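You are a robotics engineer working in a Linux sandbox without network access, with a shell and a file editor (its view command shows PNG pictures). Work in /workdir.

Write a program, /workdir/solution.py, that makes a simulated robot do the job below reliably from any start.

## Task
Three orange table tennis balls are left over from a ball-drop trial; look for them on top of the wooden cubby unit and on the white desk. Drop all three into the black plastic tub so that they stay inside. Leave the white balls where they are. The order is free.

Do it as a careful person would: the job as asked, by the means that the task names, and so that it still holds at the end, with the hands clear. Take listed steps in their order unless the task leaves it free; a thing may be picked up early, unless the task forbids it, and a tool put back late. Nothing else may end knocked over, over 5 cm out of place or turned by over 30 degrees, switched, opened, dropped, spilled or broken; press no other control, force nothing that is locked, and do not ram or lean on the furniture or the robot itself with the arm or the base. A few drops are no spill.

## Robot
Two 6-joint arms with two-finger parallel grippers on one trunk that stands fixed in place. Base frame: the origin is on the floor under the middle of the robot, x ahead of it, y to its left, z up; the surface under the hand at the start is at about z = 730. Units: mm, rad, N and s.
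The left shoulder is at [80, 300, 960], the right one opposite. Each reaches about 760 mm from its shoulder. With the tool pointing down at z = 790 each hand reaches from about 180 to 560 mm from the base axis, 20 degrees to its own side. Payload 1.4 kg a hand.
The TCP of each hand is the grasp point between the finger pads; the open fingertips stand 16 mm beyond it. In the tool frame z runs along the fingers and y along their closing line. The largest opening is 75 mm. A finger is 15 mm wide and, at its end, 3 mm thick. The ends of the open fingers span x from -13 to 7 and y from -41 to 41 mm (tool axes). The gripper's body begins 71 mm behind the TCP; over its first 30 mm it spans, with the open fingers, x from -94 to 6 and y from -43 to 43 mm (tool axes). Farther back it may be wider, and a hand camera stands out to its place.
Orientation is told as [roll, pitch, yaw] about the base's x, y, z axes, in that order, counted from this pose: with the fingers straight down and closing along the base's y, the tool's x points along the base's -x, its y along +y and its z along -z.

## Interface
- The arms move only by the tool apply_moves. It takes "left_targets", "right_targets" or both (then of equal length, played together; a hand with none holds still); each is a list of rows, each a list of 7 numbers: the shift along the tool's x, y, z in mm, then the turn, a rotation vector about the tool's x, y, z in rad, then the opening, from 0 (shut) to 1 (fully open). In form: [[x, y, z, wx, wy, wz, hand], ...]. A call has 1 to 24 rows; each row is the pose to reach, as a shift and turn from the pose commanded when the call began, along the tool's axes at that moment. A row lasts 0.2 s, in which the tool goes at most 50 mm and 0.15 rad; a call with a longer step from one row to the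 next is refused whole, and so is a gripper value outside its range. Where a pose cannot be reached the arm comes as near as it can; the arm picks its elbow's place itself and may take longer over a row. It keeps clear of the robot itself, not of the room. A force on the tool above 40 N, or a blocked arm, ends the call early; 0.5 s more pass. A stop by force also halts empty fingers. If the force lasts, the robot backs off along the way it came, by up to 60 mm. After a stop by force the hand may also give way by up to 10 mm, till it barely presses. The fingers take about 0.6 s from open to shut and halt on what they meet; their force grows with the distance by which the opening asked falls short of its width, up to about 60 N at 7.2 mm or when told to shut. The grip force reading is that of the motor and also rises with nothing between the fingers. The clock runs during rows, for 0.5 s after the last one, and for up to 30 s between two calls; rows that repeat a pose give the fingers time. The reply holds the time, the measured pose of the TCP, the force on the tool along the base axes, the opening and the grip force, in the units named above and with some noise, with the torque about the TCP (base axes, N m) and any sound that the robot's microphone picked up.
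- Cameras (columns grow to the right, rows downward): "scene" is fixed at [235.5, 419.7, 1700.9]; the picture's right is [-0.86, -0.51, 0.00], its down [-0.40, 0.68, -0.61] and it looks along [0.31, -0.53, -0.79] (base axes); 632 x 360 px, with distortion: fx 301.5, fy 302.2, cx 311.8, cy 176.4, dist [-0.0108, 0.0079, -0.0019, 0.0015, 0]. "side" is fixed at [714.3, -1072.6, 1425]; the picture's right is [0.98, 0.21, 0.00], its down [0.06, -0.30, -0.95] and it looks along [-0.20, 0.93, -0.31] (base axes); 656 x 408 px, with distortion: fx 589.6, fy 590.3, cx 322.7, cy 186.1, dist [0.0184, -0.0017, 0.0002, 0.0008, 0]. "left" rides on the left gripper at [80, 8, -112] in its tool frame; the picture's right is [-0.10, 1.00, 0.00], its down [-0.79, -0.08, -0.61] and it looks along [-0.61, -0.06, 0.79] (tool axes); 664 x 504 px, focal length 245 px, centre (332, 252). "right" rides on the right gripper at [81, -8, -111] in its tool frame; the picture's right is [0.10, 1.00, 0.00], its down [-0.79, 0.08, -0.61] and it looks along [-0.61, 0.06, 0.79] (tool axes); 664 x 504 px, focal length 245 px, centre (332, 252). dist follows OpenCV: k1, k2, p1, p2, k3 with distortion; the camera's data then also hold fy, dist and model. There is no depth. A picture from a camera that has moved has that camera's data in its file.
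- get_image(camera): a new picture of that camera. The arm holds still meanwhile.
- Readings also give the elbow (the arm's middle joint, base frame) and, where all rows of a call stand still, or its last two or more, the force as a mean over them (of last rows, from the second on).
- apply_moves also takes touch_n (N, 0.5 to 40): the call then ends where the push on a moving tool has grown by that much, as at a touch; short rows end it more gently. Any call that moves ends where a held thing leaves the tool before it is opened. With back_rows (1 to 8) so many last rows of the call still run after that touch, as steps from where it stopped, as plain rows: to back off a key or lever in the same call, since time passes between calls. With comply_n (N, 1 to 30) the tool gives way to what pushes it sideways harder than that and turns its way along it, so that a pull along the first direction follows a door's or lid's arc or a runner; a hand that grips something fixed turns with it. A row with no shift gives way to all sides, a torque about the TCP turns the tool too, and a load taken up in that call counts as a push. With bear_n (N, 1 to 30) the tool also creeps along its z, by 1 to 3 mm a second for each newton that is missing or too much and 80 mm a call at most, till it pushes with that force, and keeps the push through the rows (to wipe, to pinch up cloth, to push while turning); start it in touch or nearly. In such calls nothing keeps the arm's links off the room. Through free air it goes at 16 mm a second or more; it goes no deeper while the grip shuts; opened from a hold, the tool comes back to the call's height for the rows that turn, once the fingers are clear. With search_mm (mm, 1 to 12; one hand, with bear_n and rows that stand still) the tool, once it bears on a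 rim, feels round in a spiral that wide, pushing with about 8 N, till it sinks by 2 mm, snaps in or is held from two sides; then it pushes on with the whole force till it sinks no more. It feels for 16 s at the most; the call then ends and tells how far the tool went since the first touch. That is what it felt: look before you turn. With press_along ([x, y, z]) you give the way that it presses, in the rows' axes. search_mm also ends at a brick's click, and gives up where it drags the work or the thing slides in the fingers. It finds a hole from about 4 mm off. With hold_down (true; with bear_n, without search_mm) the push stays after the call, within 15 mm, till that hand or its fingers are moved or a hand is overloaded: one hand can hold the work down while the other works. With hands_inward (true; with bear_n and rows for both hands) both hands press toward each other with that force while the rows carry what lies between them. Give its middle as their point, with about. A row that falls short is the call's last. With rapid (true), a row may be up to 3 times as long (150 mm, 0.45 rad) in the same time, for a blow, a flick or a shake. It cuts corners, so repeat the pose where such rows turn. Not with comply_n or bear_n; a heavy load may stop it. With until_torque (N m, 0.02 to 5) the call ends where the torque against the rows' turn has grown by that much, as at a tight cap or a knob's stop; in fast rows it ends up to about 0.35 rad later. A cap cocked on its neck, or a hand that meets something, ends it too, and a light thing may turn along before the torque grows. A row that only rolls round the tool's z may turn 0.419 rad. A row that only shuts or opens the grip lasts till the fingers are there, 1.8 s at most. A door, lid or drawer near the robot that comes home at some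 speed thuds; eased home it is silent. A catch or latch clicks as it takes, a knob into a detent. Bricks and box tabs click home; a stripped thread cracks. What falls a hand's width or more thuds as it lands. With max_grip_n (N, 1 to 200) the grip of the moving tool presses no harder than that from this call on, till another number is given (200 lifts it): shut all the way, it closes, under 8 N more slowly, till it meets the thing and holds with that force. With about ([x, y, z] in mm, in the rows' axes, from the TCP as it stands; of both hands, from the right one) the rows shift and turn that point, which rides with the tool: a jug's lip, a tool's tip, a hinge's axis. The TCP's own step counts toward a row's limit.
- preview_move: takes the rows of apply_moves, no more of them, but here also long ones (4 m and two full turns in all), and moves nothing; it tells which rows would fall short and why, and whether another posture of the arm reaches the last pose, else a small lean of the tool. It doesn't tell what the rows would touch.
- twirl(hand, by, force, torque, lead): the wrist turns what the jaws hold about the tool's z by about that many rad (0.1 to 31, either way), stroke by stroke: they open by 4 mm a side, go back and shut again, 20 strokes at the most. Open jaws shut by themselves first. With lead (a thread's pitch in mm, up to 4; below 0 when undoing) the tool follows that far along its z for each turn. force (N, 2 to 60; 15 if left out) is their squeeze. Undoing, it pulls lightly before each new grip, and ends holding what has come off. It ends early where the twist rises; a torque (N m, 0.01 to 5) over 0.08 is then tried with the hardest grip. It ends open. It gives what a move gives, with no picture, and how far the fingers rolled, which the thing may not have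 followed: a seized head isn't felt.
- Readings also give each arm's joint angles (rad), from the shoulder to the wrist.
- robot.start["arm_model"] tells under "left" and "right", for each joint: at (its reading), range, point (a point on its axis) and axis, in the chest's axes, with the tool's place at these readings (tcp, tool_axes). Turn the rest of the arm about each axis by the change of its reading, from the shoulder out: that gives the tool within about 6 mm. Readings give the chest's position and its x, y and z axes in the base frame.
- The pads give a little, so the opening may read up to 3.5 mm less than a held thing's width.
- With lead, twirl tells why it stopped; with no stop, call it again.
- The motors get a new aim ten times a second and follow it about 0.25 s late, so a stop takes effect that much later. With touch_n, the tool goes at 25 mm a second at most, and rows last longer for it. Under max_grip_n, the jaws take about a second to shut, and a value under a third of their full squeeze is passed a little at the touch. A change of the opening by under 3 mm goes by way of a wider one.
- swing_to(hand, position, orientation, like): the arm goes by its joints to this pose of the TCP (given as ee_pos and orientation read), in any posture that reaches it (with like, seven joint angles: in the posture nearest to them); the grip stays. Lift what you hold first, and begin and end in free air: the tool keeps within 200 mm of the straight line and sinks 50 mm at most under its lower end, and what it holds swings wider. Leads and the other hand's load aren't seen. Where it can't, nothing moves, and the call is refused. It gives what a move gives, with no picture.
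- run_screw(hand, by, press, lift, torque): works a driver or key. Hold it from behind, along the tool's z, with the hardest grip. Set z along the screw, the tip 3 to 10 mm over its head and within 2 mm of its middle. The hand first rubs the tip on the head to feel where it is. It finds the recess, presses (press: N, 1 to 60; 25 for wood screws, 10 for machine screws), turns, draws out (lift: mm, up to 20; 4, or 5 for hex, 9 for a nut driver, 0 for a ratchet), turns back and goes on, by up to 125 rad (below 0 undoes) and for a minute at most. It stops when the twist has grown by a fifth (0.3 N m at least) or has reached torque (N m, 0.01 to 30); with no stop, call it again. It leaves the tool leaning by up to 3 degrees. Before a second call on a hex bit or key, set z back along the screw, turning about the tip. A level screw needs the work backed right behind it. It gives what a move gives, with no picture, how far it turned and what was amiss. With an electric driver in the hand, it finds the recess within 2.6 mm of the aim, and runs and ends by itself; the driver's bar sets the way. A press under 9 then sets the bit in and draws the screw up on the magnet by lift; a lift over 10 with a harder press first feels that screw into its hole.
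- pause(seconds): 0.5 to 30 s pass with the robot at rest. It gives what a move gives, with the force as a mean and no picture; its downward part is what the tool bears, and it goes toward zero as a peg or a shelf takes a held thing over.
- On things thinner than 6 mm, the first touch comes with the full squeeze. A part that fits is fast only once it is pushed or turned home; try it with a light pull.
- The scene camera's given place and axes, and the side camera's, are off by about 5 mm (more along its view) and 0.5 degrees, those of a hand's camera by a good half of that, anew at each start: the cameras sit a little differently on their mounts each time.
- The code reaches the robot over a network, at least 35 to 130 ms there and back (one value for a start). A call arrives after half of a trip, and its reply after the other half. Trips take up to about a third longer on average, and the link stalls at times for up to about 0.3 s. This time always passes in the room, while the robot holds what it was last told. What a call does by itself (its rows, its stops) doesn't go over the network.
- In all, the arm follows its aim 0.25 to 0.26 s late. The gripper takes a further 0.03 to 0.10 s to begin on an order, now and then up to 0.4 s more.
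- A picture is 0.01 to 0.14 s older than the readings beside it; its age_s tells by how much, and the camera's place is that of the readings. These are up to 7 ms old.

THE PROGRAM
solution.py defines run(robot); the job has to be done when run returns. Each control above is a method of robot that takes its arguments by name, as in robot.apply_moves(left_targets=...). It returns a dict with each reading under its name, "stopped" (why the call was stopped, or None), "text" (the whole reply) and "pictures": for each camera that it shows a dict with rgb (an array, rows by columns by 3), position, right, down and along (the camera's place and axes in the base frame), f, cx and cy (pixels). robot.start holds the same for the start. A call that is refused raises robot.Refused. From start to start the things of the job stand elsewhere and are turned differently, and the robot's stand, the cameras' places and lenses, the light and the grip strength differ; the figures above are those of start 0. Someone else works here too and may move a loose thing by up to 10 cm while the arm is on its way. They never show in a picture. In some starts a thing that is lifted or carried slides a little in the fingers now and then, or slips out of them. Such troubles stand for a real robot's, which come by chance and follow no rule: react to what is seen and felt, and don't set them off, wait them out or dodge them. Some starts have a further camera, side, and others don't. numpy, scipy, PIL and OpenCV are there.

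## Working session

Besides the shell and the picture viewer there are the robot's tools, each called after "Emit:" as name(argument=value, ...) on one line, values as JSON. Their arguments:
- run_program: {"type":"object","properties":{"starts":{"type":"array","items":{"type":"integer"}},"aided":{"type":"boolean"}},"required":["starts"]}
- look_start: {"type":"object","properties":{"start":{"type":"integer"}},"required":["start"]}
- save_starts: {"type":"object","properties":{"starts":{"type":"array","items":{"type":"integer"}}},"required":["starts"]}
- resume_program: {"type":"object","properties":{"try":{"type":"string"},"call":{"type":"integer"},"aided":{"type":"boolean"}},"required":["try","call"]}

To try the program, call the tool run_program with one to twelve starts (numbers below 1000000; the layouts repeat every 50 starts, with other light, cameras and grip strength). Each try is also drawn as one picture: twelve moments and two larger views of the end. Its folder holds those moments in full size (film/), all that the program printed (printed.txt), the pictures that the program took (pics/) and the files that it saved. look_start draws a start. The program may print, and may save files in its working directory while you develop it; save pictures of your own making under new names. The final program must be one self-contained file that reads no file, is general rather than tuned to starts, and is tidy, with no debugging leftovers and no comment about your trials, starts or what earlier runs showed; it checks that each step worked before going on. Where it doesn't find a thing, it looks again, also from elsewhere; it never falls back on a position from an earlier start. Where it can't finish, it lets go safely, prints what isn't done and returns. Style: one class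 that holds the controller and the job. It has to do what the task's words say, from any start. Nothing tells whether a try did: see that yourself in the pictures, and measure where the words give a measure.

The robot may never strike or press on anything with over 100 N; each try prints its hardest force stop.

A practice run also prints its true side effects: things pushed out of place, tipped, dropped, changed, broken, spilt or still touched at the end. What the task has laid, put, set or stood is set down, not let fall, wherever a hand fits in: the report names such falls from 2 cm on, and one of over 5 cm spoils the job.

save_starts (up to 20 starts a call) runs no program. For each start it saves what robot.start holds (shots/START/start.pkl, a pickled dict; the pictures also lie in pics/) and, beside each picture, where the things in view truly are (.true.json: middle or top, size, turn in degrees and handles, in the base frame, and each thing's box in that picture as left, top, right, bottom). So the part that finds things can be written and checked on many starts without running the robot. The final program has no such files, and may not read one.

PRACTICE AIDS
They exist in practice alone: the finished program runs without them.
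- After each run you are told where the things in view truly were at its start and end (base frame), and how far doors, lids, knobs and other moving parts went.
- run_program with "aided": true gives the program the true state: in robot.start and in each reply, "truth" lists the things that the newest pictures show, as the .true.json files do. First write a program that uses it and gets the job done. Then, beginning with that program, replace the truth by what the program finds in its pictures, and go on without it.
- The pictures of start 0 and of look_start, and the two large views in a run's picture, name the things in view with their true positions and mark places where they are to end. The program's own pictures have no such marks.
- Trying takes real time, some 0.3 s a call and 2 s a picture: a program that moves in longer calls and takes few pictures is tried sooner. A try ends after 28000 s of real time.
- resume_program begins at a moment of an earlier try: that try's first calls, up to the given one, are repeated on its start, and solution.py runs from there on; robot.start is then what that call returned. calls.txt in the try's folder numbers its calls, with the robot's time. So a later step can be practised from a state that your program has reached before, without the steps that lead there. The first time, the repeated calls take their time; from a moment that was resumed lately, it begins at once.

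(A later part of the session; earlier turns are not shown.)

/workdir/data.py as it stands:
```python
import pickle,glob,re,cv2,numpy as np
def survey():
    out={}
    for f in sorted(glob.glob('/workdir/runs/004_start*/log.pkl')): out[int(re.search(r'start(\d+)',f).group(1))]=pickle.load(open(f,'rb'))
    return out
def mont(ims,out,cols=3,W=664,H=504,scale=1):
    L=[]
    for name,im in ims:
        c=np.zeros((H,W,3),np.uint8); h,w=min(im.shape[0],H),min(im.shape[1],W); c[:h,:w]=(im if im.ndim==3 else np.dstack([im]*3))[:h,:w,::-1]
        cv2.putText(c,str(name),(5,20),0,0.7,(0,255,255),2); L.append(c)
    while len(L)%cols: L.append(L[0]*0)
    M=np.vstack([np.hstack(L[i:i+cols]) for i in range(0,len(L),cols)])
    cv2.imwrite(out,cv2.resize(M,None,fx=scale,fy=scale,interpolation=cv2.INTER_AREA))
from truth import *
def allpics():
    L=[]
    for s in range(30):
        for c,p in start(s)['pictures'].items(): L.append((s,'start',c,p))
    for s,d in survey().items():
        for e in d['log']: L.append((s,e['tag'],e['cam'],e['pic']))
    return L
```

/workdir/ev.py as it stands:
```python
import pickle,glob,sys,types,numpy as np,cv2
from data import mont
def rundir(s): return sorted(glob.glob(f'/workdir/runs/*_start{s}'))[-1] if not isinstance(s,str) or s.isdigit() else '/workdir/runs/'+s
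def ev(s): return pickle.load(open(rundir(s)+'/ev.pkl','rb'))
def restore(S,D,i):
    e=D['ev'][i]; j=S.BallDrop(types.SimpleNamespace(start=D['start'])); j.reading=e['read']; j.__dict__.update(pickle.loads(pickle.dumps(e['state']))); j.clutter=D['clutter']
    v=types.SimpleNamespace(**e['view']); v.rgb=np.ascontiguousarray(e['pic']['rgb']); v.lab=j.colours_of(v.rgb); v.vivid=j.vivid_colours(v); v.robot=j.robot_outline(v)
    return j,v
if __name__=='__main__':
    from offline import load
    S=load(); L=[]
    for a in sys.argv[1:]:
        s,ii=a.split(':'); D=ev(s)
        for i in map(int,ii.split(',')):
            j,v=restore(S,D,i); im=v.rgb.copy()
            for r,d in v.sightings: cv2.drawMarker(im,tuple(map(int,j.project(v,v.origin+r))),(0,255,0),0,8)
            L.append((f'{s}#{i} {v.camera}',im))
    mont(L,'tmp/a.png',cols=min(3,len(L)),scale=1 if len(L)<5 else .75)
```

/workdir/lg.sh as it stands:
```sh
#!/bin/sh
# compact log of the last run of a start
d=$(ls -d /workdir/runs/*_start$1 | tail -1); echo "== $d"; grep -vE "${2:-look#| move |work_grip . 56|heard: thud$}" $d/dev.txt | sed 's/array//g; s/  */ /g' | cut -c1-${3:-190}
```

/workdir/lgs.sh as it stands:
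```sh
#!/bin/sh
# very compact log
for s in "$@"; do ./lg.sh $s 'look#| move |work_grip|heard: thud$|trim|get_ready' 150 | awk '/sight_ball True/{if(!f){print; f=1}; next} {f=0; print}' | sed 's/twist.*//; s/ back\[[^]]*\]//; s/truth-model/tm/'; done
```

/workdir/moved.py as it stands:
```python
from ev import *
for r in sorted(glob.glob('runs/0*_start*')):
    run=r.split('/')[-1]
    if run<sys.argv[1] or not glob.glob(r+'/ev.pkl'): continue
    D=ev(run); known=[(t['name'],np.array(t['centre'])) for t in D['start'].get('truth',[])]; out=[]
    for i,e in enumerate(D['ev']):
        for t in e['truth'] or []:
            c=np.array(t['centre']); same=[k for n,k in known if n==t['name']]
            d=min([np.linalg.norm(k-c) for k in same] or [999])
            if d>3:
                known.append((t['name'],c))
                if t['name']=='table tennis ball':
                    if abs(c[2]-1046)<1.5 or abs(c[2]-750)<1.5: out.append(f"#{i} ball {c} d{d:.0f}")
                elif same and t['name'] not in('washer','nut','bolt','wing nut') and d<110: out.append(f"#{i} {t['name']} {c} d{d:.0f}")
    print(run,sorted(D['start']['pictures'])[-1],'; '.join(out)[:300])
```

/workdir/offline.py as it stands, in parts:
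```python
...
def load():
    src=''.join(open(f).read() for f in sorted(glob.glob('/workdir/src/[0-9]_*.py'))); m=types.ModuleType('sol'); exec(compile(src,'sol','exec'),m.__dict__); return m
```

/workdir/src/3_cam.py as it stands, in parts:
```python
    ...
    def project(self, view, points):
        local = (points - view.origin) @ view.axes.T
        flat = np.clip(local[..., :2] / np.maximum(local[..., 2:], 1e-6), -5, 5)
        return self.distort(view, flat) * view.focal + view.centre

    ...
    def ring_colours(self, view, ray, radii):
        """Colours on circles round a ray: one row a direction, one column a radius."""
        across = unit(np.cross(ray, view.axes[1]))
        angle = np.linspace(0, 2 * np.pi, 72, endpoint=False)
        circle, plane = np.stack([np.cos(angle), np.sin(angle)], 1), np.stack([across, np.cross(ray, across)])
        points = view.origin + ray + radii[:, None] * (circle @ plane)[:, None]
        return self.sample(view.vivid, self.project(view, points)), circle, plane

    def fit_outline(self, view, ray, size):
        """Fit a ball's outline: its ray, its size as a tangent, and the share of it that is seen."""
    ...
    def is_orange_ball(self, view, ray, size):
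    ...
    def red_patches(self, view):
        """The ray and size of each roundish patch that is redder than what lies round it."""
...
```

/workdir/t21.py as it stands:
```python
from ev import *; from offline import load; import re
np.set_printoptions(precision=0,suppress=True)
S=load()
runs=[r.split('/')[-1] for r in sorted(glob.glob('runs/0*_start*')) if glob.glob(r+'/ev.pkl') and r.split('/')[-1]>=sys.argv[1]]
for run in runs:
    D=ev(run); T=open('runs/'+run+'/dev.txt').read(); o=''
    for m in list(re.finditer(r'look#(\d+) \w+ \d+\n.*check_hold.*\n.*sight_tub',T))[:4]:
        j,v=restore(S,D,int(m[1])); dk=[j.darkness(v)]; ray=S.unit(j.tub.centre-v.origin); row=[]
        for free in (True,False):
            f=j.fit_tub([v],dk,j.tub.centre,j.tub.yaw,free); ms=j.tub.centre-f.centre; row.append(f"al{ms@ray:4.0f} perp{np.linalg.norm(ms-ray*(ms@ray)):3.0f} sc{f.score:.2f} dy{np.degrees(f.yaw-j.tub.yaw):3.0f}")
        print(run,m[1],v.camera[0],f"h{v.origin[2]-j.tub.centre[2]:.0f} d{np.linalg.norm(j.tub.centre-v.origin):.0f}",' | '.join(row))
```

Emit:
run_program(starts=[22,24,25,26,27,29], aided=true)

```text
start 22: the program ran to its end; ended at 179 s after 88 calls; force stops 0; side effects: none; picture: runs/016_start22/film.png
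truly, at the start (base frame, mm): table tennis ball middle [653.0, -34.0, 1046.0], turned -138.0 degrees; plastic tub middle [588.0, -133.0, 956.0], turned -90.0 degrees; table tennis ball middle [518.0, 40.0, 1046.0], turned -113.0 degrees; table tennis ball middle [393.0, -184.0, 750.0], turned 151.0 degrees; ball tube cap middle [530.0, -290.0, 868.0], turned -90.0 degrees; washer middle [319.0, 263.0, 746.0], turned -58.0 degrees; wing nut middle [323.0, 262.0, 741.0], turned -140.0 degrees; nut middle [335.0, 296.0, 738.0], turned -122.0 degrees; nut middle [338.0, 255.0, 743.0], turned -45.0 degrees; nut middle [344.0, 267.0, 738.0], turned 175.0 degrees; bolt middle [329.0, 242.0, 742.0], turned -175.0 degrees; washer middle [290.0, 249.0, 735.0], turned -8.0 degrees; steel dish middle [335.0, 250.0, 740.0], turned -90.0 degrees; washer middle [320.0, 230.0, 740.0], turned 161.0 degrees; ball tube middle [530.0, -290.0, 797.0], turned -90.0 degrees; washer middle [348.0, 222.0, 746.0], turned 141.0 degrees
truly, at the end (base frame, mm): table tennis ball middle [593.0, -144.0, 912.0], turned 131.0 degrees; plastic tub middle [588.0, -133.0, 956.0], turned -90.0 degrees; table tennis ball middle [655.0, -166.0, 912.0], turned -65.0 degrees; table tennis ball middle [645.0, -106.0, 912.0], turned 66.0 degrees; ball tube cap middle [530.0, -290.0, 868.0], turned -90.0 degrees; dusting brush middle [545.0, -15.0, 846.0], turned -90.0 degrees
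truly, parts that move: glue gun trigger slides from 0 (shut) to 7 (open) mm: -0 at the start, -0 to -0 on the way, -0 at the end; glue gun power button slides from 0 (shut) to 2 (open) mm: -0 at the start, -0 to -0 on the way, -0 at the end
All 3 orange balls are dropped into the tub; 3 are seen lying in it.

start 24: the program ran to its end; ended at 180 s after 88 calls; force stops 0; side effects: none; picture: runs/016_start24/film.png
truly, at the start (base frame, mm): table tennis ball middle [542.0, 77.0, 1046.0], turned -37.0 degrees; plastic tub middle [588.0, -33.0, 956.0], turned -90.0 degrees; table tennis ball middle [527.0, 267.0, 1046.0], turned 41.0 degrees; table tennis ball middle [299.0, -15.0, 750.0], turned -149.0 degrees; washer middle [348.0, 322.0, 746.0], turned 141.0 degrees; washer middle [320.0, 330.0, 740.0], turned 161.0 degrees; nut middle [333.0, 320.0, 738.0], turned 100.0 degrees; bolt middle [329.0, 342.0, 742.0], turned -175.0 degrees; nut middle [348.0, 329.0, 742.0], turned -39.0 degrees; washer middle [319.0, 363.0, 746.0], turned -58.0 degrees; nut middle [338.0, 355.0, 743.0], turned -45.0 degrees; mug middle [300.0, -280.0, 777.0], turned -50.0 degrees; sponge middle [470.0, -305.0, 746.0]; washer middle [290.0, 349.0, 735.0], turned -8.0 degrees; wing nut middle [323.0, 362.0, 741.0], turned -140.0 degrees; steel dish middle [335.0, 350.0, 740.0], turned -90.0 degrees
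truly, at the end (base frame, mm): table tennis ball middle [633.0, -63.0, 912.0], turned 149.0 degrees; plastic tub middle [588.0, -33.0, 956.0], turned -90.0 degrees; table tennis ball middle [527.0, -65.0, 912.0], turned -160.0 degrees; table tennis ball middle [655.0, -10.0, 912.0], turned -118.0 degrees; ball tube cap middle [530.0, -190.0, 868.0], turned -90.0 degrees; dusting brush middle [545.0, 85.0, 846.0], turned -90.0 degrees
truly, parts that move: glue gun power button slides from 0 (shut) to 2 (open) mm: -0 at the start, -0 to -0 on the way, -0 at the end; glue gun trigger slides from 0 (shut) to 7 (open) mm: -0 at the start, -0 to -0 on the way, -0 at the end
All 3 orange balls are dropped into the tub; 3 are seen lying in it.

start 25: the program ran to its end; ended at 211 s after 104 calls; force stops 0; side effects: none; picture: runs/016_start25/film.png
truly, at the start (base frame, mm): table tennis ball middle [606.0, -42.0, 1046.0], turned -5.0 degrees; plastic tub middle [588.0, -183.0, 956.0], turned -90.0 degrees; table tennis ball middle [632.0, 96.0, 1046.0], turned -107.0 degrees; table tennis ball middle [368.0, -191.0, 750.0], turned -157.0 degrees; cross screwdriver middle [345.0, 360.0, 745.0], turned -4.0 degrees; nut middle [335.0, 246.0, 738.0], turned -122.0 degrees; washer middle [319.0, 213.0, 746.0], turned -58.0 degrees; mug middle [300.0, -430.0, 777.0], turned -50.0 degrees; wing nut middle [323.0, 212.0, 741.0], turned -140.0 degrees; nut middle [344.0, 217.0, 738.0], turned 175.0 degrees; nut middle [338.0, 205.0, 743.0], turned -45.0 degrees; bolt middle [329.0, 192.0, 742.0], turned -175.0 degrees; washer middle [290.0, 199.0, 735.0], turned -8.0 degrees; steel dish middle [335.0, 200.0, 740.0], turned -90.0 degrees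; nut middle [369.0, 203.0, 738.0], turned 80.0 degrees; washer middle [320.0, 180.0, 740.0], turned 161.0 degrees
truly, at the end (base frame, mm): table tennis ball middle [639.0, -203.0, 912.0], turned -74.0 degrees; plastic tub middle [588.0, -183.0, 956.0], turned -90.0 degrees; table tennis ball middle [560.0, -188.0, 912.0], turned -139.0 degrees; table tennis ball middle [615.0, -153.0, 912.0], turned 111.0 degrees; dusting brush middle [545.0, -65.0, 846.0], turned -90.0 degrees; ball tube cap middle [530.0, -340.0, 868.0], turned -90.0 degrees; wooden riser middle [588.0, -183.0, 809.0], turned -90.0 degrees
truly, parts that move: glue gun power button slides from 0 (shut) to 2 (open) mm: -0 at the start, -0 to -0 on the way, -0 at the end; glue gun trigger slides from 0 (shut) to 7 (open) mm: -0 at the start, -0 to -0 on the way, -0 at the end
Looking again: the tub is not seen where it was.
All 3 orange balls are dropped into the tub; 3 are seen lying in it.

start 26: the program ran to its end; ended at 191 s after 89 calls; force stops 0; side effects: none; picture: runs/016_start26/film.png
truly, at the start (base frame, mm): table tennis ball middle [635.0, -61.0, 1046.0], turned -152.0 degrees; plastic tub middle [588.0, -183.0, 956.0], turned -90.0 degrees; table tennis ball middle [626.0, 108.0, 1046.0], turned 144.0 degrees; table tennis ball middle [413.0, -198.0, 750.0], turned 115.0 degrees; cross screwdriver middle [345.0, 360.0, 745.0], turned -4.0 degrees; nut middle [335.0, 246.0, 738.0], turned -122.0 degrees; washer middle [319.0, 213.0, 746.0], turned -58.0 degrees; mug middle [300.0, -430.0, 777.0], turned -50.0 degrees; wing nut middle [323.0, 212.0, 741.0], turned -140.0 degrees; nut middle [344.0, 217.0, 738.0], turned 175.0 degrees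; nut middle [338.0, 205.0, 743.0], turned -45.0 degrees; bolt middle [329.0, 192.0, 742.0], turned -175.0 degrees; washer middle [290.0, 199.0, 735.0], turned -8.0 degrees; steel dish middle [335.0, 200.0, 740.0], turned -90.0 degrees; nut middle [369.0, 203.0, 738.0], turned 80.0 degrees; washer middle [320.0, 180.0, 740.0], turned 161.0 degrees
truly, at the end (base frame, mm): table tennis ball middle [642.0, -191.0, 912.0], turned -8.0 degrees; plastic tub middle [588.0, -183.0, 956.0], turned -90.0 degrees; table tennis ball middle [551.0, -191.0, 912.0], turned 117.0 degrees; table tennis ball middle [655.0, -151.0, 912.0], turned 165.0 degrees; dusting brush middle [545.0, -65.0, 846.0], turned -90.0 degrees; ball tube cap middle [530.0, -340.0, 868.0], turned -90.0 degrees
truly, parts that move: glue gun power button slides from 0 (shut) to 2 (open) mm: -0 at the start, -0 to -0 on the way, -0 at the end; glue gun trigger slides from 0 (shut) to 7 (open) mm: -0 at the start, -0 to -0 on the way, -0 at the end
All 3 orange balls are dropped into the tub; 3 are seen lying in it.

start 27: the program ran to its end; ended at 179 s after 90 calls; force stops 0; side effects: none; picture: runs/016_start27/film.png
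truly, at the start (base frame, mm): table tennis ball middle [574.0, 15.0, 1046.0], turned -162.0 degrees; plastic tub middle [588.0, -83.0, 956.0], turned -90.0 degrees; table tennis ball middle [640.0, 67.0, 1046.0], turned -23.0 degrees; table tennis ball middle [452.0, -211.0, 750.0], turned -54.0 degrees; washer middle [319.0, 313.0, 746.0], turned -58.0 degrees; bolt middle [329.0, 292.0, 742.0], turned -175.0 degrees; nut middle [338.0, 305.0, 743.0], turned -45.0 degrees; wing nut middle [323.0, 312.0, 741.0], turned -140.0 degrees; ball tube cap middle [530.0, -240.0, 868.0], turned -90.0 degrees; washer middle [320.0, 280.0, 740.0], turned 161.0 degrees; washer middle [348.0, 272.0, 746.0], turned 141.0 degrees; nut middle [348.0, 279.0, 742.0], turned -39.0 degrees; washer middle [290.0, 299.0, 735.0], turned -8.0 degrees; nut middle [333.0, 270.0, 738.0], turned 100.0 degrees; nut middle [344.0, 317.0, 738.0], turned 175.0 degrees; steel dish middle [335.0, 300.0, 740.0], turned -90.0 degrees
truly, at the end (base frame, mm): table tennis ball middle [520.0, -111.0, 912.0], turned -22.0 degrees; plastic tub middle [588.0, -83.0, 956.0], turned -90.0 degrees; table tennis ball middle [569.0, -106.0, 912.0], turned -54.0 degrees; table tennis ball middle [540.0, -50.0, 912.0], turned -112.0 degrees; ball tube cap middle [530.0, -240.0, 868.0], turned -90.0 degrees; dusting brush middle [545.0, 35.0, 846.0], turned -90.0 degrees
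truly, parts that move: glue gun trigger slides from 0 (shut) to 7 (open) mm: -0 at the start, -0 to -0 on the way, -0 at the end; glue gun power button slides from 0 (shut) to 2 (open) mm: -0 at the start, -0 to -0 on the way, -0 at the end
All 3 orange balls are dropped into the tub; 3 are seen lying in it.

start 29: the program ran to its end; ended at 184 s after 86 calls; force stops 0; side effects: none; picture: runs/016_start29/film.png
truly, at the start (base frame, mm): table tennis ball middle [644.0, 6.0, 1046.0], turned 175.0 degrees; plastic tub middle [588.0, -133.0, 956.0], turned -90.0 degrees; table tennis ball middle [590.0, 136.0, 1046.0], turned -45.0 degrees; table tennis ball middle [319.0, -135.0, 750.0], turned 51.0 degrees; ball tube cap middle [530.0, -290.0, 868.0], turned -90.0 degrees; washer middle [319.0, 263.0, 746.0], turned -58.0 degrees; wing nut middle [323.0, 262.0, 741.0], turned -140.0 degrees; nut middle [335.0, 296.0, 738.0], turned -122.0 degrees; nut middle [338.0, 255.0, 743.0], turned -45.0 degrees; bolt middle [329.0, 242.0, 742.0], turned -175.0 degrees; nut middle [344.0, 267.0, 738.0], turned 175.0 degrees; washer middle [290.0, 249.0, 735.0], turned -8.0 degrees; ball tube middle [530.0, -290.0, 797.0], turned -90.0 degrees; washer middle [320.0, 230.0, 740.0], turned 161.0 degrees; steel dish middle [335.0, 250.0, 740.0], turned -90.0 degrees; washer middle [348.0, 222.0, 746.0], turned 141.0 degrees
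truly, at the end (base frame, mm): table tennis ball middle [520.0, -119.0, 912.0], turned 162.0 degrees; plastic tub middle [588.0, -133.0, 956.0], turned -90.0 degrees; table tennis ball middle [558.0, -104.0, 912.0], turned 113.0 degrees; table tennis ball middle [523.0, -161.0, 912.0], turned -58.0 degrees; ball tube cap middle [530.0, -290.0, 868.0], turned -90.0 degrees; dusting brush middle [545.0, -15.0, 846.0], turned -90.0 degrees
truly, parts that move: glue gun trigger slides from 0 (shut) to 7 (open) mm: -0 at the start, -0 to -0 on the way, -0 at the end; glue gun power button slides from 0 (shut) to 2 (open) mm: -0 at the start, -0 to -0 on the way, -0 at the end
All 3 orange balls are dropped into the tub; 3 are seen lying in it.
```

```bash
cd /workdir && python moved.py 016; ./lgs.sh 25; OMP_NUM_THREADS=1 python t21.py 016 | grep start25; ./lgs.sh 22 24 26 27 29 | grep -E "==|SETBACK|False|heard|short|check_hold" | cut -c1-110 | tr '\n' ';' | sed 's/check_hold held//g; s/==/\n/g'
```

```text
016_start22 side 
016_start24 side 
016_start25 side 
016_start26 side 
016_start27 side 
016_start29 side 
== /workdir/runs/016_start25
 10.4 survey balls [([ 368., -188., 759.]), ([ 631., 98., 1054.]), ([ 605., -39., 1054.])] tub [ 586.2 -180.6 1031.5] 180 0.41 
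 10.4 best_grasp right [ 367.8 -187.7 758.9] q[ 20 69 -57 27 0 2] off[-3. 0. 0.] cost0.03
 27.2 sight_ball True shift[-0.9 -1.3 3.5] intool[10.7 -0.5 74.4] tm[ 0.2 -3.3 -8.9]
 43.2 check_hold held [ 0.9 0.3 -1.3]
 52.2 check_hold held [ 1.4 0.4 -1.9]
 52.2 sight_tub shift[-1. -0.4 1. ]
 73.4 count_in_tub = 1
 73.4 best_grasp right [ 605.4 -39.4 1054.1] q[26 52 14 55 2 2] off[-2. 0. 4.] cost0.17
 82.1 sight_ball True shift[ 1.3 -4.5 -4.1] intool[ 9.4 2.3 66.2] tm[ 0.6 -2.6 -8.1]
 97.7 check_hold held [-2.2 1. 2.8]
 102.3 check_hold held [-0.7 0.4 0.7]
 102.3 sight_tub shift[ 2. 1.6 -2.5]
 122.8 count_in_tub = 2
 122.8 best_grasp left [ 630.6 98.1 1054.1] q[-22 53 13 56 -11 -11] off[-2. 0. 4.] cost0.19
 131.1 sight_ball True shift[-0.5 4.9 -3.5] intool[24.5 -1.8 72.3] tm[ 1.4 -2.1 -8.1]
 145.5 check_hold held [-2.9 -0.4 2.2]
 152.4 check_hold held [-2.6 -0.4 0.8]
 152.4 !! SETBACK in sight_tub: the tub is not seen where it was
 171.4 survey balls [] tub [ 588.7 -181.5 1031.5] 1 0.40 
 183.0 check_hold held [-2.5 0.1 0.9]
 183.0 sight_tub shift[ 4.8 11.5 -5.9]
 207.5 count_in_tub = 3
016_start25 12 r h110 d225 al  -1 perp  2 sc0.33 dy  0 | al  -4 perp  3 sc0.29 dy  2
016_start25 20 r h111 d229 al  -3 perp  5 sc0.31 dy  0 | al   3 perp  6 sc0.27 dy  1
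016_start25 28 l h14 d207 al  15 perp 22 sc0.09 dy -7 | al   0 perp  0 sc0.00 dy  0
016_start25 35 l h44 d190 al   6 perp 12 sc0.48 dy  0 | al  -8 perp 20 sc0.33 dy -1

 /workdir/runs/016_start22; 40.8  [-4.5 0.2 -5. ]; 45.6  [-3. -0.2 -7. ]; 95.6  [2.9 0.1 0.4]; 107.0  [ 5.3 -0.1 -0.9]; 154.1  [-4.6 -0.4 2.4]; 158.7  [-1.3 0.5 -3.6];
 /workdir/runs/016_start24; 48.0  [-3.2 0.4 3.7]; 57.1  [-0.4 -0.1 3.5]; 105.1  [ 0.1 -0.2 3.5]; 110.0  [ 2.1 -0.2 1.6]; 151.0  [-3.5 0.1 -1.8]; 157.2  [-3.2 0.4 -1.6];
 /workdir/runs/016_start26; 45.9  [-3.6 -0.1 5.6]; 55.9  [-4.6 0.3 7.1]; 101.9  [-1.2 0.5 2.6]; 107.5  [ 0.7 -0.2 1.2]; 154.4  [-2.7 0. 4.4]; 160.8  [-0.2 0.7 4.2];
 /workdir/runs/016_start27; 45.4  [-0.2 0.2 2.9]; 55.0  [ 1.6 -0.3 0.4]; 83.2 sight_ball False shift[ 0.8 -1.1 2.3] intool[67.7 4.4 -0.6] tm[83. 27.3 -9.5]; 85.9 sight_ball False shift[ 0.8 -1.1 2.3] intool[-45.8 -16.4 123.1] tm[-0.6 -4.1 -9.5]; 106.2  [-1.2 -0.1 2.5]; 111.7  [ 0.8 -0.1 -0.5]; 152.6  [-3.6 0.4 2.9]; 157.9  [-1.4 0.6 0.5];
 /workdir/runs/016_start29; 45.2  [-0.2 -0.2 4.5]; 51.1  [-0. 0.1 4. ]; 103.7  [-4.7 0.4 1.1]; 114.5  [-3.5 -0.1 -0.2]; 158.0  [-3.3 -0. 6.4]; 163.0  [-1. -0. 4.2];
```

Emit:
run_program(starts=[1001,2052,3103,40154,50005,606])

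```text
start 1001: the program ran to its end; ended at 164 s after 82 calls; force stops 0; side effects: none; picture: runs/017_start1001/film.png
truly, at the start (base frame, mm): table tennis ball middle [703.0, -12.0, 1046.0], turned -158.0 degrees; plastic tub middle [638.0, -133.0, 956.0], turned -90.0 degrees; table tennis ball middle [580.0, 106.0, 1046.0], turned 91.0 degrees; table tennis ball middle [350.0, -100.0, 750.0], turned 62.0 degrees; mug middle [350.0, -380.0, 777.0], turned -50.0 degrees; washer middle [369.0, 263.0, 746.0], turned -58.0 degrees; nut middle [385.0, 296.0, 738.0], turned -122.0 degrees; nut middle [388.0, 255.0, 743.0], turned -45.0 degrees; wing nut middle [373.0, 262.0, 741.0], turned -140.0 degrees; nut middle [394.0, 267.0, 738.0], turned 175.0 degrees; bolt middle [379.0, 242.0, 742.0], turned -175.0 degrees; nut middle [419.0, 253.0, 738.0], turned 80.0 degrees; steel dish middle [385.0, 250.0, 740.0], turned -90.0 degrees; washer middle [398.0, 222.0, 746.0], turned 141.0 degrees; nut middle [398.0, 229.0, 742.0], turned -39.0 degrees; washer middle [370.0, 230.0, 740.0], turned 161.0 degrees
truly, at the end (base frame, mm): table tennis ball middle [654.0, -110.0, 912.0], turned -40.0 degrees; plastic tub middle [638.0, -133.0, 956.0], turned -90.0 degrees; table tennis ball middle [622.0, -154.0, 912.0], turned -75.0 degrees; table tennis ball middle [606.0, -107.0, 912.0], turned -144.0 degrees; ball tube cap middle [580.0, -290.0, 868.0], turned -90.0 degrees
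truly, parts that move: glue gun power button slides from 0 (shut) to 2 (open) mm: -0 at the start, -0 to -0 on the way, -0 at the end; glue gun trigger slides from 0 (shut) to 7 (open) mm: -0 at the start, -0 to -0 on the way, -0 at the end
All 3 orange balls are dropped into the tub; 3 are seen lying in it.

start 2052: the program ran to its end; ended at 194 s after 95 calls; force stops 0; side effects: none; picture: runs/017_start2052/film.png
truly, at the start (base frame, mm): table tennis ball middle [589.0, -21.0, 1046.0], turned 128.0 degrees; plastic tub middle [638.0, -133.0, 956.0], turned -90.0 degrees; table tennis ball middle [599.0, 72.0, 1046.0], turned -177.0 degrees; table tennis ball middle [326.0, -260.0, 750.0], turned 122.0 degrees; mug middle [350.0, -380.0, 777.0], turned -50.0 degrees; washer middle [369.0, 263.0, 746.0], turned -58.0 degrees; nut middle [385.0, 296.0, 738.0], turned -122.0 degrees; nut middle [388.0, 255.0, 743.0], turned -45.0 degrees; wing nut middle [373.0, 262.0, 741.0], turned -140.0 degrees; nut middle [394.0, 267.0, 738.0], turned 175.0 degrees; bolt middle [379.0, 242.0, 742.0], turned -175.0 degrees; nut middle [419.0, 253.0, 738.0], turned 80.0 degrees; steel dish middle [385.0, 250.0, 740.0], turned -90.0 degrees; washer middle [398.0, 222.0, 746.0], turned 141.0 degrees; nut middle [398.0, 229.0, 742.0], turned -39.0 degrees; washer middle [370.0, 230.0, 740.0], turned 161.0 degrees
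truly, at the end (base frame, mm): table tennis ball middle [661.0, -150.0, 912.0], turned 85.0 degrees; plastic tub middle [638.0, -133.0, 956.0], turned -90.0 degrees; table tennis ball middle [606.0, -134.0, 912.0], turned 168.0 degrees; table tennis ball middle [576.0, -103.0, 912.0], turned 7.0 degrees; ball tube cap middle [580.0, -290.0, 868.0], turned -90.0 degrees
truly, parts that move: glue gun power button slides from 0 (shut) to 2 (open) mm: -0 at the start, -0 to -0 on the way, -0 at the end; glue gun trigger slides from 0 (shut) to 7 (open) mm: -0 at the start, -0 to -0 on the way, -0 at the end
All 3 orange balls are dropped into the tub; 3 are seen lying in it.

start 3103: the program ran to its end; ended at 192 s after 95 calls; force stops 0; side effects: none; picture: runs/017_start3103/film.png
truly, at the start (base frame, mm): table tennis ball middle [695.0, 75.0, 1046.0], turned -100.0 degrees; plastic tub middle [638.0, -33.0, 956.0], turned -90.0 degrees; table tennis ball middle [676.0, 226.0, 1046.0], turned 89.0 degrees; table tennis ball middle [493.0, -77.0, 750.0], turned -81.0 degrees; mug middle [350.0, -280.0, 777.0], turned -50.0 degrees; washer middle [398.0, 322.0, 746.0], turned 141.0 degrees; nut middle [398.0, 329.0, 742.0], turned -39.0 degrees; nut middle [383.0, 320.0, 738.0], turned 100.0 degrees; bolt middle [379.0, 342.0, 742.0], turned -175.0 degrees; washer middle [370.0, 330.0, 740.0], turned 161.0 degrees; nut middle [388.0, 355.0, 743.0], turned -45.0 degrees; washer middle [369.0, 363.0, 746.0], turned -58.0 degrees; nut middle [419.0, 353.0, 738.0], turned 80.0 degrees; steel dish middle [385.0, 350.0, 740.0], turned -90.0 degrees; wing nut middle [373.0, 362.0, 741.0], turned -140.0 degrees; nut middle [394.0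, 367.0, 738.0], turned 175.0 degrees
truly, at the end (base frame, mm): table tennis ball middle [618.0, -67.0, 912.0], turned -158.0 degrees; plastic tub middle [638.0, -33.0, 956.0], turned -90.0 degrees; table tennis ball middle [583.0, -47.0, 912.0], turned 16.0 degrees; table tennis ball middle [666.0, -38.0, 912.0], turned -54.0 degrees; ball tube cap middle [580.0, -190.0, 868.0], turned -90.0 degrees; dusting brush middle [595.0, 85.0, 846.0], turned -90.0 degrees
truly, parts that move: glue gun trigger slides from 0 (shut) to 7 (open) mm: -0 at the start, -0 to -0 on the way, -0 at the end; glue gun power button slides from 0 (shut) to 2 (open) mm: -0 at the start, -0 to -0 on the way, -0 at the end
All 3 orange balls are dropped into the tub; 3 are seen lying in it.

start 40154: the program ran to its end; ended at 186 s after 91 calls; force stops 0; side effects: none; picture: runs/017_start40154/film.png
truly, at the start (base frame, mm): table tennis ball middle [541.0, 118.0, 1046.0], turned 11.0 degrees; plastic tub middle [588.0, -83.0, 956.0], turned -90.0 degrees; table tennis ball middle [633.0, 175.0, 1046.0], turned -56.0 degrees; table tennis ball middle [381.0, -122.0, 750.0], turned 76.0 degrees; washer middle [319.0, 313.0, 746.0], turned -58.0 degrees; bolt middle [329.0, 292.0, 742.0], turned -175.0 degrees; wing nut middle [323.0, 312.0, 741.0], turned -140.0 degrees; nut middle [338.0, 305.0, 743.0], turned -45.0 degrees; ball tube cap middle [530.0, -240.0, 868.0], turned -90.0 degrees; washer middle [320.0, 280.0, 740.0], turned 161.0 degrees; washer middle [348.0, 272.0, 746.0], turned 141.0 degrees; nut middle [348.0, 279.0, 742.0], turned -39.0 degrees; washer middle [290.0, 299.0, 735.0], turned -8.0 degrees; nut middle [333.0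, 270.0, 738.0], turned 100.0 degrees; nut middle [344.0, 317.0, 738.0], turned 175.0 degrees; steel dish middle [335.0, 300.0, 740.0], turned -90.0 degrees
truly, at the end (base frame, mm): table tennis ball middle [656.0, -66.0, 912.0], turned -121.0 degrees; plastic tub middle [588.0, -83.0, 956.0], turned -90.0 degrees; table tennis ball middle [608.0, -115.0, 912.0], turned 95.0 degrees; table tennis ball middle [656.0, -116.0, 912.0], turned -148.0 degrees; ball tube cap middle [530.0, -240.0, 868.0], turned -90.0 degrees; dusting brush middle [545.0, 35.0, 846.0], turned -90.0 degrees
truly, parts that move: glue gun power button slides from 0 (shut) to 2 (open) mm: -0 at the start, -0 to -0 on the way, -0 at the end; glue gun trigger slides from 0 (shut) to 7 (open) mm: -0 at the start, -0 to -0 on the way, -0 at the end
All 3 orange balls are dropped into the tub; 3 are seen lying in it.

start 50005: the program ran to its end; ended at 183 s after 89 calls; force stops 0; side effects: none; picture: runs/017_start50005/film.png
truly, at the start (base frame, mm): table tennis ball middle [586.0, 36.0, 1046.0], turned -158.0 degrees; plastic tub middle [612.0, -87.0, 956.0], turned -89.0 degrees; table tennis ball middle [629.0, 146.0, 1046.0], turned -146.0 degrees; table tennis ball middle [318.0, -146.0, 750.0], turned 20.0 degrees; mug middle [350.0, -330.0, 777.0], turned -50.0 degrees; washer middle [369.0, 313.0, 746.0], turned -58.0 degrees; washer middle [398.0, 272.0, 746.0], turned 141.0 degrees; nut middle [388.0, 305.0, 743.0], turned -45.0 degrees; bolt middle [379.0, 292.0, 742.0], turned -175.0 degrees; nut middle [398.0, 279.0, 742.0], turned -39.0 degrees; wing nut middle [373.0, 312.0, 741.0], turned -140.0 degrees; washer middle [370.0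, 280.0, 740.0], turned 161.0 degrees; nut middle [394.0, 317.0, 738.0], turned 175.0 degrees; nut middle [419.0, 303.0, 738.0], turned 80.0 degrees; nut middle [383.0, 270.0, 738.0], turned 100.0 degrees; steel dish middle [385.0, 300.0, 740.0], turned -90.0 degrees
truly, at the end (base frame, mm): table tennis ball middle [611.0, -121.0, 912.0], turned -109.0 degrees; plastic tub middle [612.0, -87.0, 956.0], turned -89.0 degrees; table tennis ball middle [582.0, -92.0, 912.0], turned -165.0 degrees; table tennis ball middle [679.0, -60.0, 912.0], turned -102.0 degrees; ball tube cap middle [580.0, -240.0, 868.0], turned -90.0 degrees
truly, parts that move: glue gun power button slides from 0 (shut) to 2 (open) mm: -0 at the start, -0 to -0 on the way, -0 at the end; glue gun trigger slides from 0 (shut) to 7 (open) mm: -0 at the start, -0 to -0 on the way, -0 at the end
All 3 orange balls are dropped into the tub; 3 are seen lying in it.

start 606: the program ran to its end; ended at 203 s after 94 calls; force stops 0; side effects: none; picture: runs/017_start606/film.png
truly, at the start (base frame, mm): table tennis ball middle [599.0, 31.0, 1046.0], turned -134.0 degrees; plastic tub middle [588.0, -83.0, 956.0], turned -90.0 degrees; table tennis ball middle [540.0, 201.0, 1046.0], turned 177.0 degrees; table tennis ball middle [393.0, -142.0, 750.0], turned -158.0 degrees; washer middle [319.0, 313.0, 746.0], turned -58.0 degrees; ball tube cap middle [530.0, -240.0, 868.0], turned -90.0 degrees; bolt middle [329.0, 292.0, 742.0], turned -175.0 degrees; wing nut middle [323.0, 312.0, 741.0], turned -140.0 degrees; nut middle [338.0, 305.0, 743.0], turned -45.0 degrees; washer middle [320.0, 280.0, 740.0], turned 161.0 degrees; washer middle [348.0, 272.0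, 746.0], turned 141.0 degrees; washer middle [290.0, 299.0, 735.0], turned -8.0 degrees; nut middle [348.0, 279.0, 742.0], turned -39.0 degrees; nut middle [333.0, 270.0, 738.0], turned 100.0 degrees; nut middle [344.0, 317.0, 738.0], turned 175.0 degrees; steel dish middle [335.0, 300.0, 740.0], turned -90.0 degrees
truly, at the end (base frame, mm): table tennis ball middle [540.0, -117.0, 912.0], turned 131.0 degrees; plastic tub middle [588.0, -83.0, 956.0], turned -90.0 degrees; table tennis ball middle [522.0, -60.0, 912.0], turned -87.0 degrees; table tennis ball middle [653.0, -55.0, 912.0], turned -111.0 degrees; ball tube cap middle [530.0, -240.0, 868.0], turned -90.0 degrees; dusting brush middle [545.0, 35.0, 846.0], turned -90.0 degrees
truly, parts that move: glue gun power button slides from 0 (shut) to 2 (open) mm: -0 at the start, -0 to -0 on the way, -0 at the end; glue gun trigger slides from 0 (shut) to 7 (open) mm: -0 at the start, -0 to -0 on the way, -0 at the end
All 3 orange balls are dropped into the tub; 3 are seen lying in it.
```

```bash
cd /workdir && ./lg.sh 27 zzz | sed -n '/best_grasp/,$p' | awk '$1>70 && $1<100 || /look#/' | cut -c1-170 | sed -n '6,24p'; ./lgs.sh 1001 2052 3103 40154 50005 606 | grep -E "==|SETBACK|False|heard|short|check_hold" | cut -c1-110 | tr '\n' ';' | sed 's/check_hold held//g; s/==/\n/g'; python ev.py 27:14,15,16
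```

```text
 look#11 right 0
 look#12 right 2
 look#13 right 3
 73.5 move r [ 341. -169. 1230.] q[25 96 51 50 0 0] err[ 0.8 -1.5 4.7] [-0.1 -1.3 -0.1] F[2. 0. 1.] w75.0 
 73.5 count_in_tub = 1
 73.5 best_grasp right [ 576.1 16.3 1055.5] q[33 52 13 55 7 8] off[-2. 0. 4.] back[-0.5 -0.3 0.8] cost0.15
 83.2 move r [ 536. -5. 1111.] q[33 60 22 55 7 8] err[-4.4 1. -3.9] [0.4 0.8 0.3] F[-3. -2. -2.] w63.2 
 look#14 right 1
 83.2 sight_ball False shift[ 0.8 -1.1 2.3] intool[67.7 4.4 -0.6] truth-model[83. 27.3 -9.5]
 85.9 move r [ 462. -30. 1114.] q[34 66 28 43 1 -2] err[ 4. 1.1 -0.7] [ 0.2 -0.5 -0.8] F[3. 2. 1.] w66.1 
 look#15 right 3
 85.9 sight_ball False shift[ 0.8 -1.1 2.3] intool[-45.8 -16.4 123.1] truth-model[-0.6 -4.1 -9.5]
 89.7 move r [ 533. -5. 1109.] q[32 68 13 62 0 -2] err[-4.8 -1.4 -4.5] [-0.8 1.1 0.1] F[4. 4. 2.] w62.8 
 look#16 right 1
 89.7 sight_ball True shift[-2.9 0.3 1.3] intool[13.7 -5.1 72.8] truth-model[-0.6 -4.1 -9.5]
 89.7 get_ready q[32 58 5 62 1 -2] spare45 off[-2. 0. 4.] cost0.15 risk0.04 mount[0.8 0.8 1.5]
 91.5 move r [ 550. 2. 1092.] q[32 64 11 62 1 -2] err[0.6 1.9 3.2] [ 0.3 -0.6 0.4] F[-4. -2. -1.] w62.8 
 look#17 right 1
 91.5 sight_ball True shift[-2.2 1.2 1.5] intool[21.3 -2. 46.6] truth-model[-0.6 -4.1 -9.5]

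 /workdir/runs/017_start1001; 41.0  [-3.2 0. 3.6]; 49.3  [-0.3 0.1 3.2]; 93.2  [-8.4 -0. 2. ]; 98.4  [-8.9 0.2 1.9]; 138.6  [-6. 0.1 -4.8]; 145.5  [-6.4 0.4 -3.6];
 /workdir/runs/017_start2052; 40.5  [-3.8 0.2 -1.1]; 51.4  [-3.8 -0.1 -3.5]; 97.2  [-2.2 0.2 -2.1]; 103.2  [-2.9 -0.2 -2.7]; 148.1  [-1.3 -0. 2.9]; 153.3  [-1.8 -0.1 2.3];
 /workdir/runs/017_start3103; 44.6  [-1.6 0.6 0.2]; 54.6  [-3.5 0.9 2.4]; 101.6  [-4.3 0.1 1. ]; 107.3  [-4.8 -0.2 1.4]; 157.2  [-1.9 0.6 4.5]; 164.7  [-0.3 0.5 4. ];
 /workdir/runs/017_start40154; 46.6  [-0.9 -0.1 3.3]; 56.7  [0.9 0.1 1.9]; 104.3  [-2.1 -0.6 2.8]; 110.3  [-1.8 -0.3 2.7]; 160.6  [-3.7 0.2 4.8]; 165.2  [-2. -0.2 3. ];
 /workdir/runs/017_start50005; 43.4  [-3.4 0.1 -0.9]; 53.1  [-2.4 -0.1 -1.7]; 95.9  [1.8 0.2 5.1]; 101.3  [ 1.9 -0.1 4.5]; 148.7  [-1.7 0.3 4.9]; 154.6  [-1.5 -0.1 4. ];
 /workdir/runs/017_start606; 40.9  [ 3.6 -0.3 1.8]; 51.6  [4.6 0.1 0.9]; 100.1  [-5. -0.4 4.6]; 106.0  [-4.6 0.2 4.3]; 152.8  [-0.3 0.4 3.5]; 158.1  [ 1.9 -0.1 2.8];
```

View /workdir/tmp/a.png

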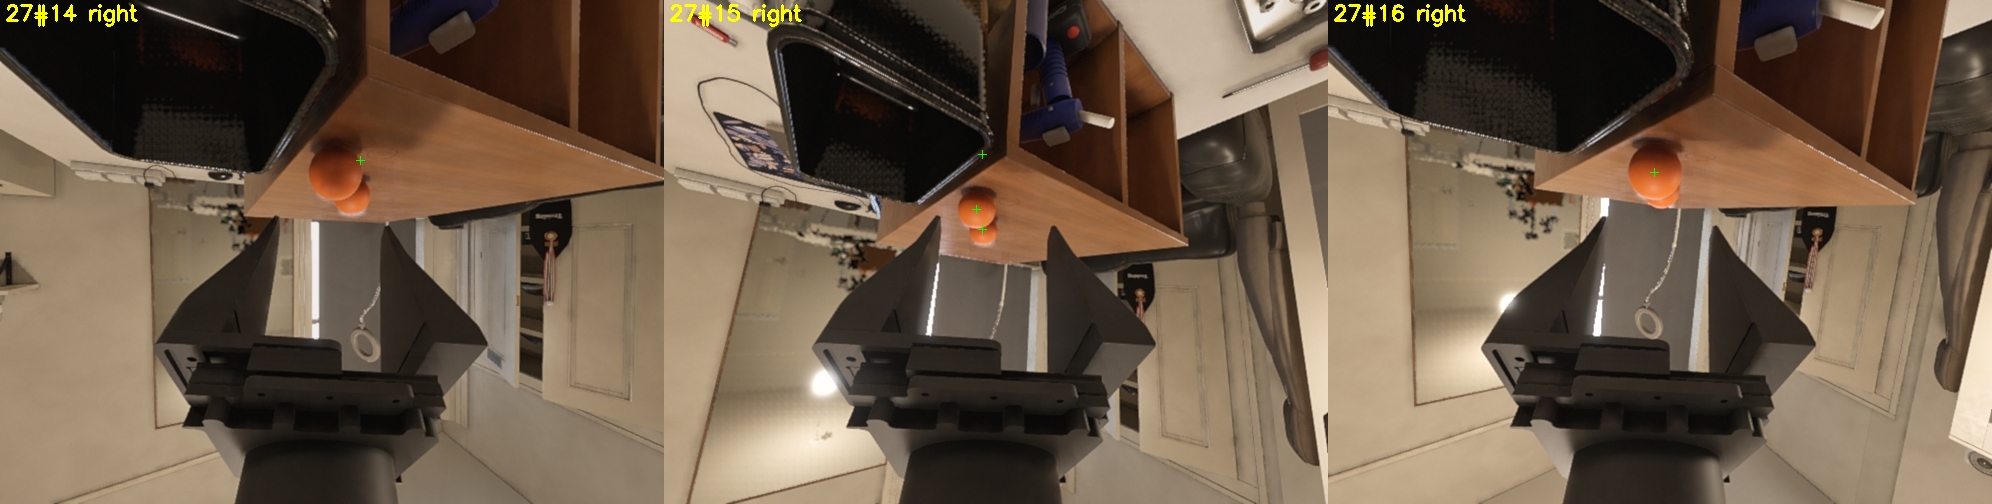

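```bash
cd /workdir && cat > t22.py <<'EOF'
from ev import *; from offline import load
S=load(); L=[]
for a in sys.argv[1:]:
  s,ii=a.split(':'); D=ev(s)
  for i in map(int,ii.split(',')):
    j,v=restore(S,D,i); fits=[];tried=[]
    for ray,size in j.red_patches(v):
        if all(np.linalg.norm(ray-r)>0.3*s_ or abs(size/s_-1)>0.2 for r,s_ in tried):
            tried.append((ray,size)); fits.append(j.fit_outline(v,ray,size))
    im=v.rgb.copy()
    for ray,size,sh in sorted(fits,key=lambda f:-f[2]-0.6*np.log(f[1])):
        ok=j.is_orange_ball(v,ray,size)
        if not ok: continue
        c=j.ring_colours(v,ray,size*np.array([0.3,0.55,0.75,1.3,1.45]))[0]; c=c[~np.isnan(c).any((1,2))]
        l,red,yel=np.median(c[:,:3],(0,1)); so=(c[:,1:3,1].mean(1)-c[:,3:,1].mean(1)>0.12*red).mean(); fl=(c[:,:3,1]>0.6*red).mean()
        print(a,i,j.project(v,v.origin+ray).round(),f"r{size*245:.1f} share{sh:.2f} L{l:.0f} red{red:.0f} y/r{yel/red:.2f} so{so:.2f} fill{fl:.2f} spread{np.subtract(*np.percentile(c[:,:3,1],[85,15]))/red:.2f}")
        _,circ,pl=j.ring_colours(v,ray,np.array([size])); cv2.polylines(im,[j.project(v,v.origin+ray+size*circ@pl).astype(np.int32)],True,(0,255,0),1)
    L.append((f'{s}#{i}',im[:300,180:500].copy()))
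mont(L,'tmp/a.png',cols=3,scale=1.5)
EOF
python t22.py 27:14,15; cat t19.py | head -30
```

```text
27:14,15 14 [360. 161.] r49.2 share0.26 L31 red23 y/r1.30 so0.74 fill0.99 spread0.94
27:14,15 14 [335. 173.] r25.4 share0.62 L32 red38 y/r1.11 so0.88 fill1.00 spread0.10
27:14,15 14 [335. 173.] r25.4 share0.61 L32 red38 y/r1.11 so0.88 fill1.00 spread0.10
27:14,15 14 [335. 173.] r25.4 share0.61 L32 red38 y/r1.11 so0.88 fill1.00 spread0.10
27:14,15 14 [335. 173.] r25.4 share0.61 L32 red38 y/r1.11 so0.88 fill1.00 spread0.10
27:14,15 14 [335. 173.] r25.4 share0.61 L32 red38 y/r1.11 so0.88 fill1.00 spread0.10
27:14,15 14 [339. 162.] r34.6 share0.24 L28 red36 y/r1.06 so0.97 fill0.90 spread0.46
27:14,15 14 [351. 195.] r17.9 share0.49 L52 red35 y/r1.25 so0.68 fill1.00 spread0.14
27:14,15 14 [344. 134.] r21.1 share0.26 L19 red25 y/r1.24 so0.71 fill1.00 spread0.19
27:14,15 14 [363. 190.] r6.1 share0.49 L32 red40 y/r1.06 so0.68 fill1.00 spread0.12
27:14,15 15 [312. 209.] r18.5 share0.70 L51 red38 y/r1.23 so0.82 fill1.00 spread0.17
27:14,15 15 [313. 209.] r18.5 share0.69 L51 red38 y/r1.23 so0.82 fill1.00 spread0.17
27:14,15 15 [312. 209.] r18.5 share0.68 L51 red38 y/r1.23 so0.82 fill1.00 spread0.17
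27:14,15 15 [319. 230.] r14.2 share0.54 L59 red35 y/r1.32 so0.69 fill1.00 spread0.20
27:14,15 15 [326. 232.] r8.0 share0.49 L53 red37 y/r1.24 so0.74 fill1.00 spread0.11
27:14,15 15 [311. 234.] r6.4 share0.47 L54 red38 y/r1.30 so0.72 fill1.00 spread0.10
27:14,15 15 [319. 155.] r2.2 share0.64 L15 red24 y/r0.93 so1.00 fill1.00 spread0.24
# near views: is the ball found where it should be, at several exposures
from ev import *; from offline import load; from multiprocessing import Pool
import glob
S=load(); cv2.setNumThreads(1); G=(0.4,1,2.0)
def gain(rgb,g): return (255*np.clip((rgb/255.)**2.2*g,0,1)**(1/2.2)).round().astype(np.uint8)
def one_(run):
    D=ev(run); out=[]; E=D['ev'][:42]
    for i,e in enumerate(E):
        h=e['cam']
        if h not in S.HANDS: continue
        j,v=restore(S,D,i); tcp,ax=j.pose_now(h)
        if j.held[h] is not None: want=tcp+ax@np.array([-2,0,2.]); tol=10; kind='held'
        else:
            nb=[b for b in j.balls if np.linalg.norm(b-tcp)<100]
            if not nb or not j.sees_ball(h,tcp,ax,min(nb,key=lambda b:np.linalg.norm(b-tcp))): continue
            want=min(nb,key=lambda b:np.linalg.norm(b-tcp)); tol=20 if np.linalg.norm(want-tcp)>60 else 9; kind='near'
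        base=v.rgb; row=[]
        for g in G:
            v.rgb=gain(base,g); v.lab=j.colours_of(v.rgb)
            if hasattr(j,'vivid_colours'): v.vivid=j.vivid_colours(v)
            P=[v.origin+r*d for r,d in j.spot_balls(v)]
            row.append(min([p-want for p in P] or [np.ones(3)*99],key=np.linalg.norm))
        row=np.array(row); ok=np.linalg.norm(row,axis=1)<tol
        ref=np.median(row[ok],0) if ok.any() else 0
        out.append((run,i,kind,ok&(np.linalg.norm(row-ref,axis=1)<3.5)))
    return out
if __name__=='__main__':
    runs=[r.split('/')[-1] for r in sorted(glob.glob('runs/0*_start*')) if glob.glob(r+'/ev.pkl') and r.split('/')[-1]>='008']
    if len(sys.argv)>1: runs=[r for r in runs if r>=sys.argv[1]]
    R=sum(Pool(2).map(one_,runs,1),[])
```

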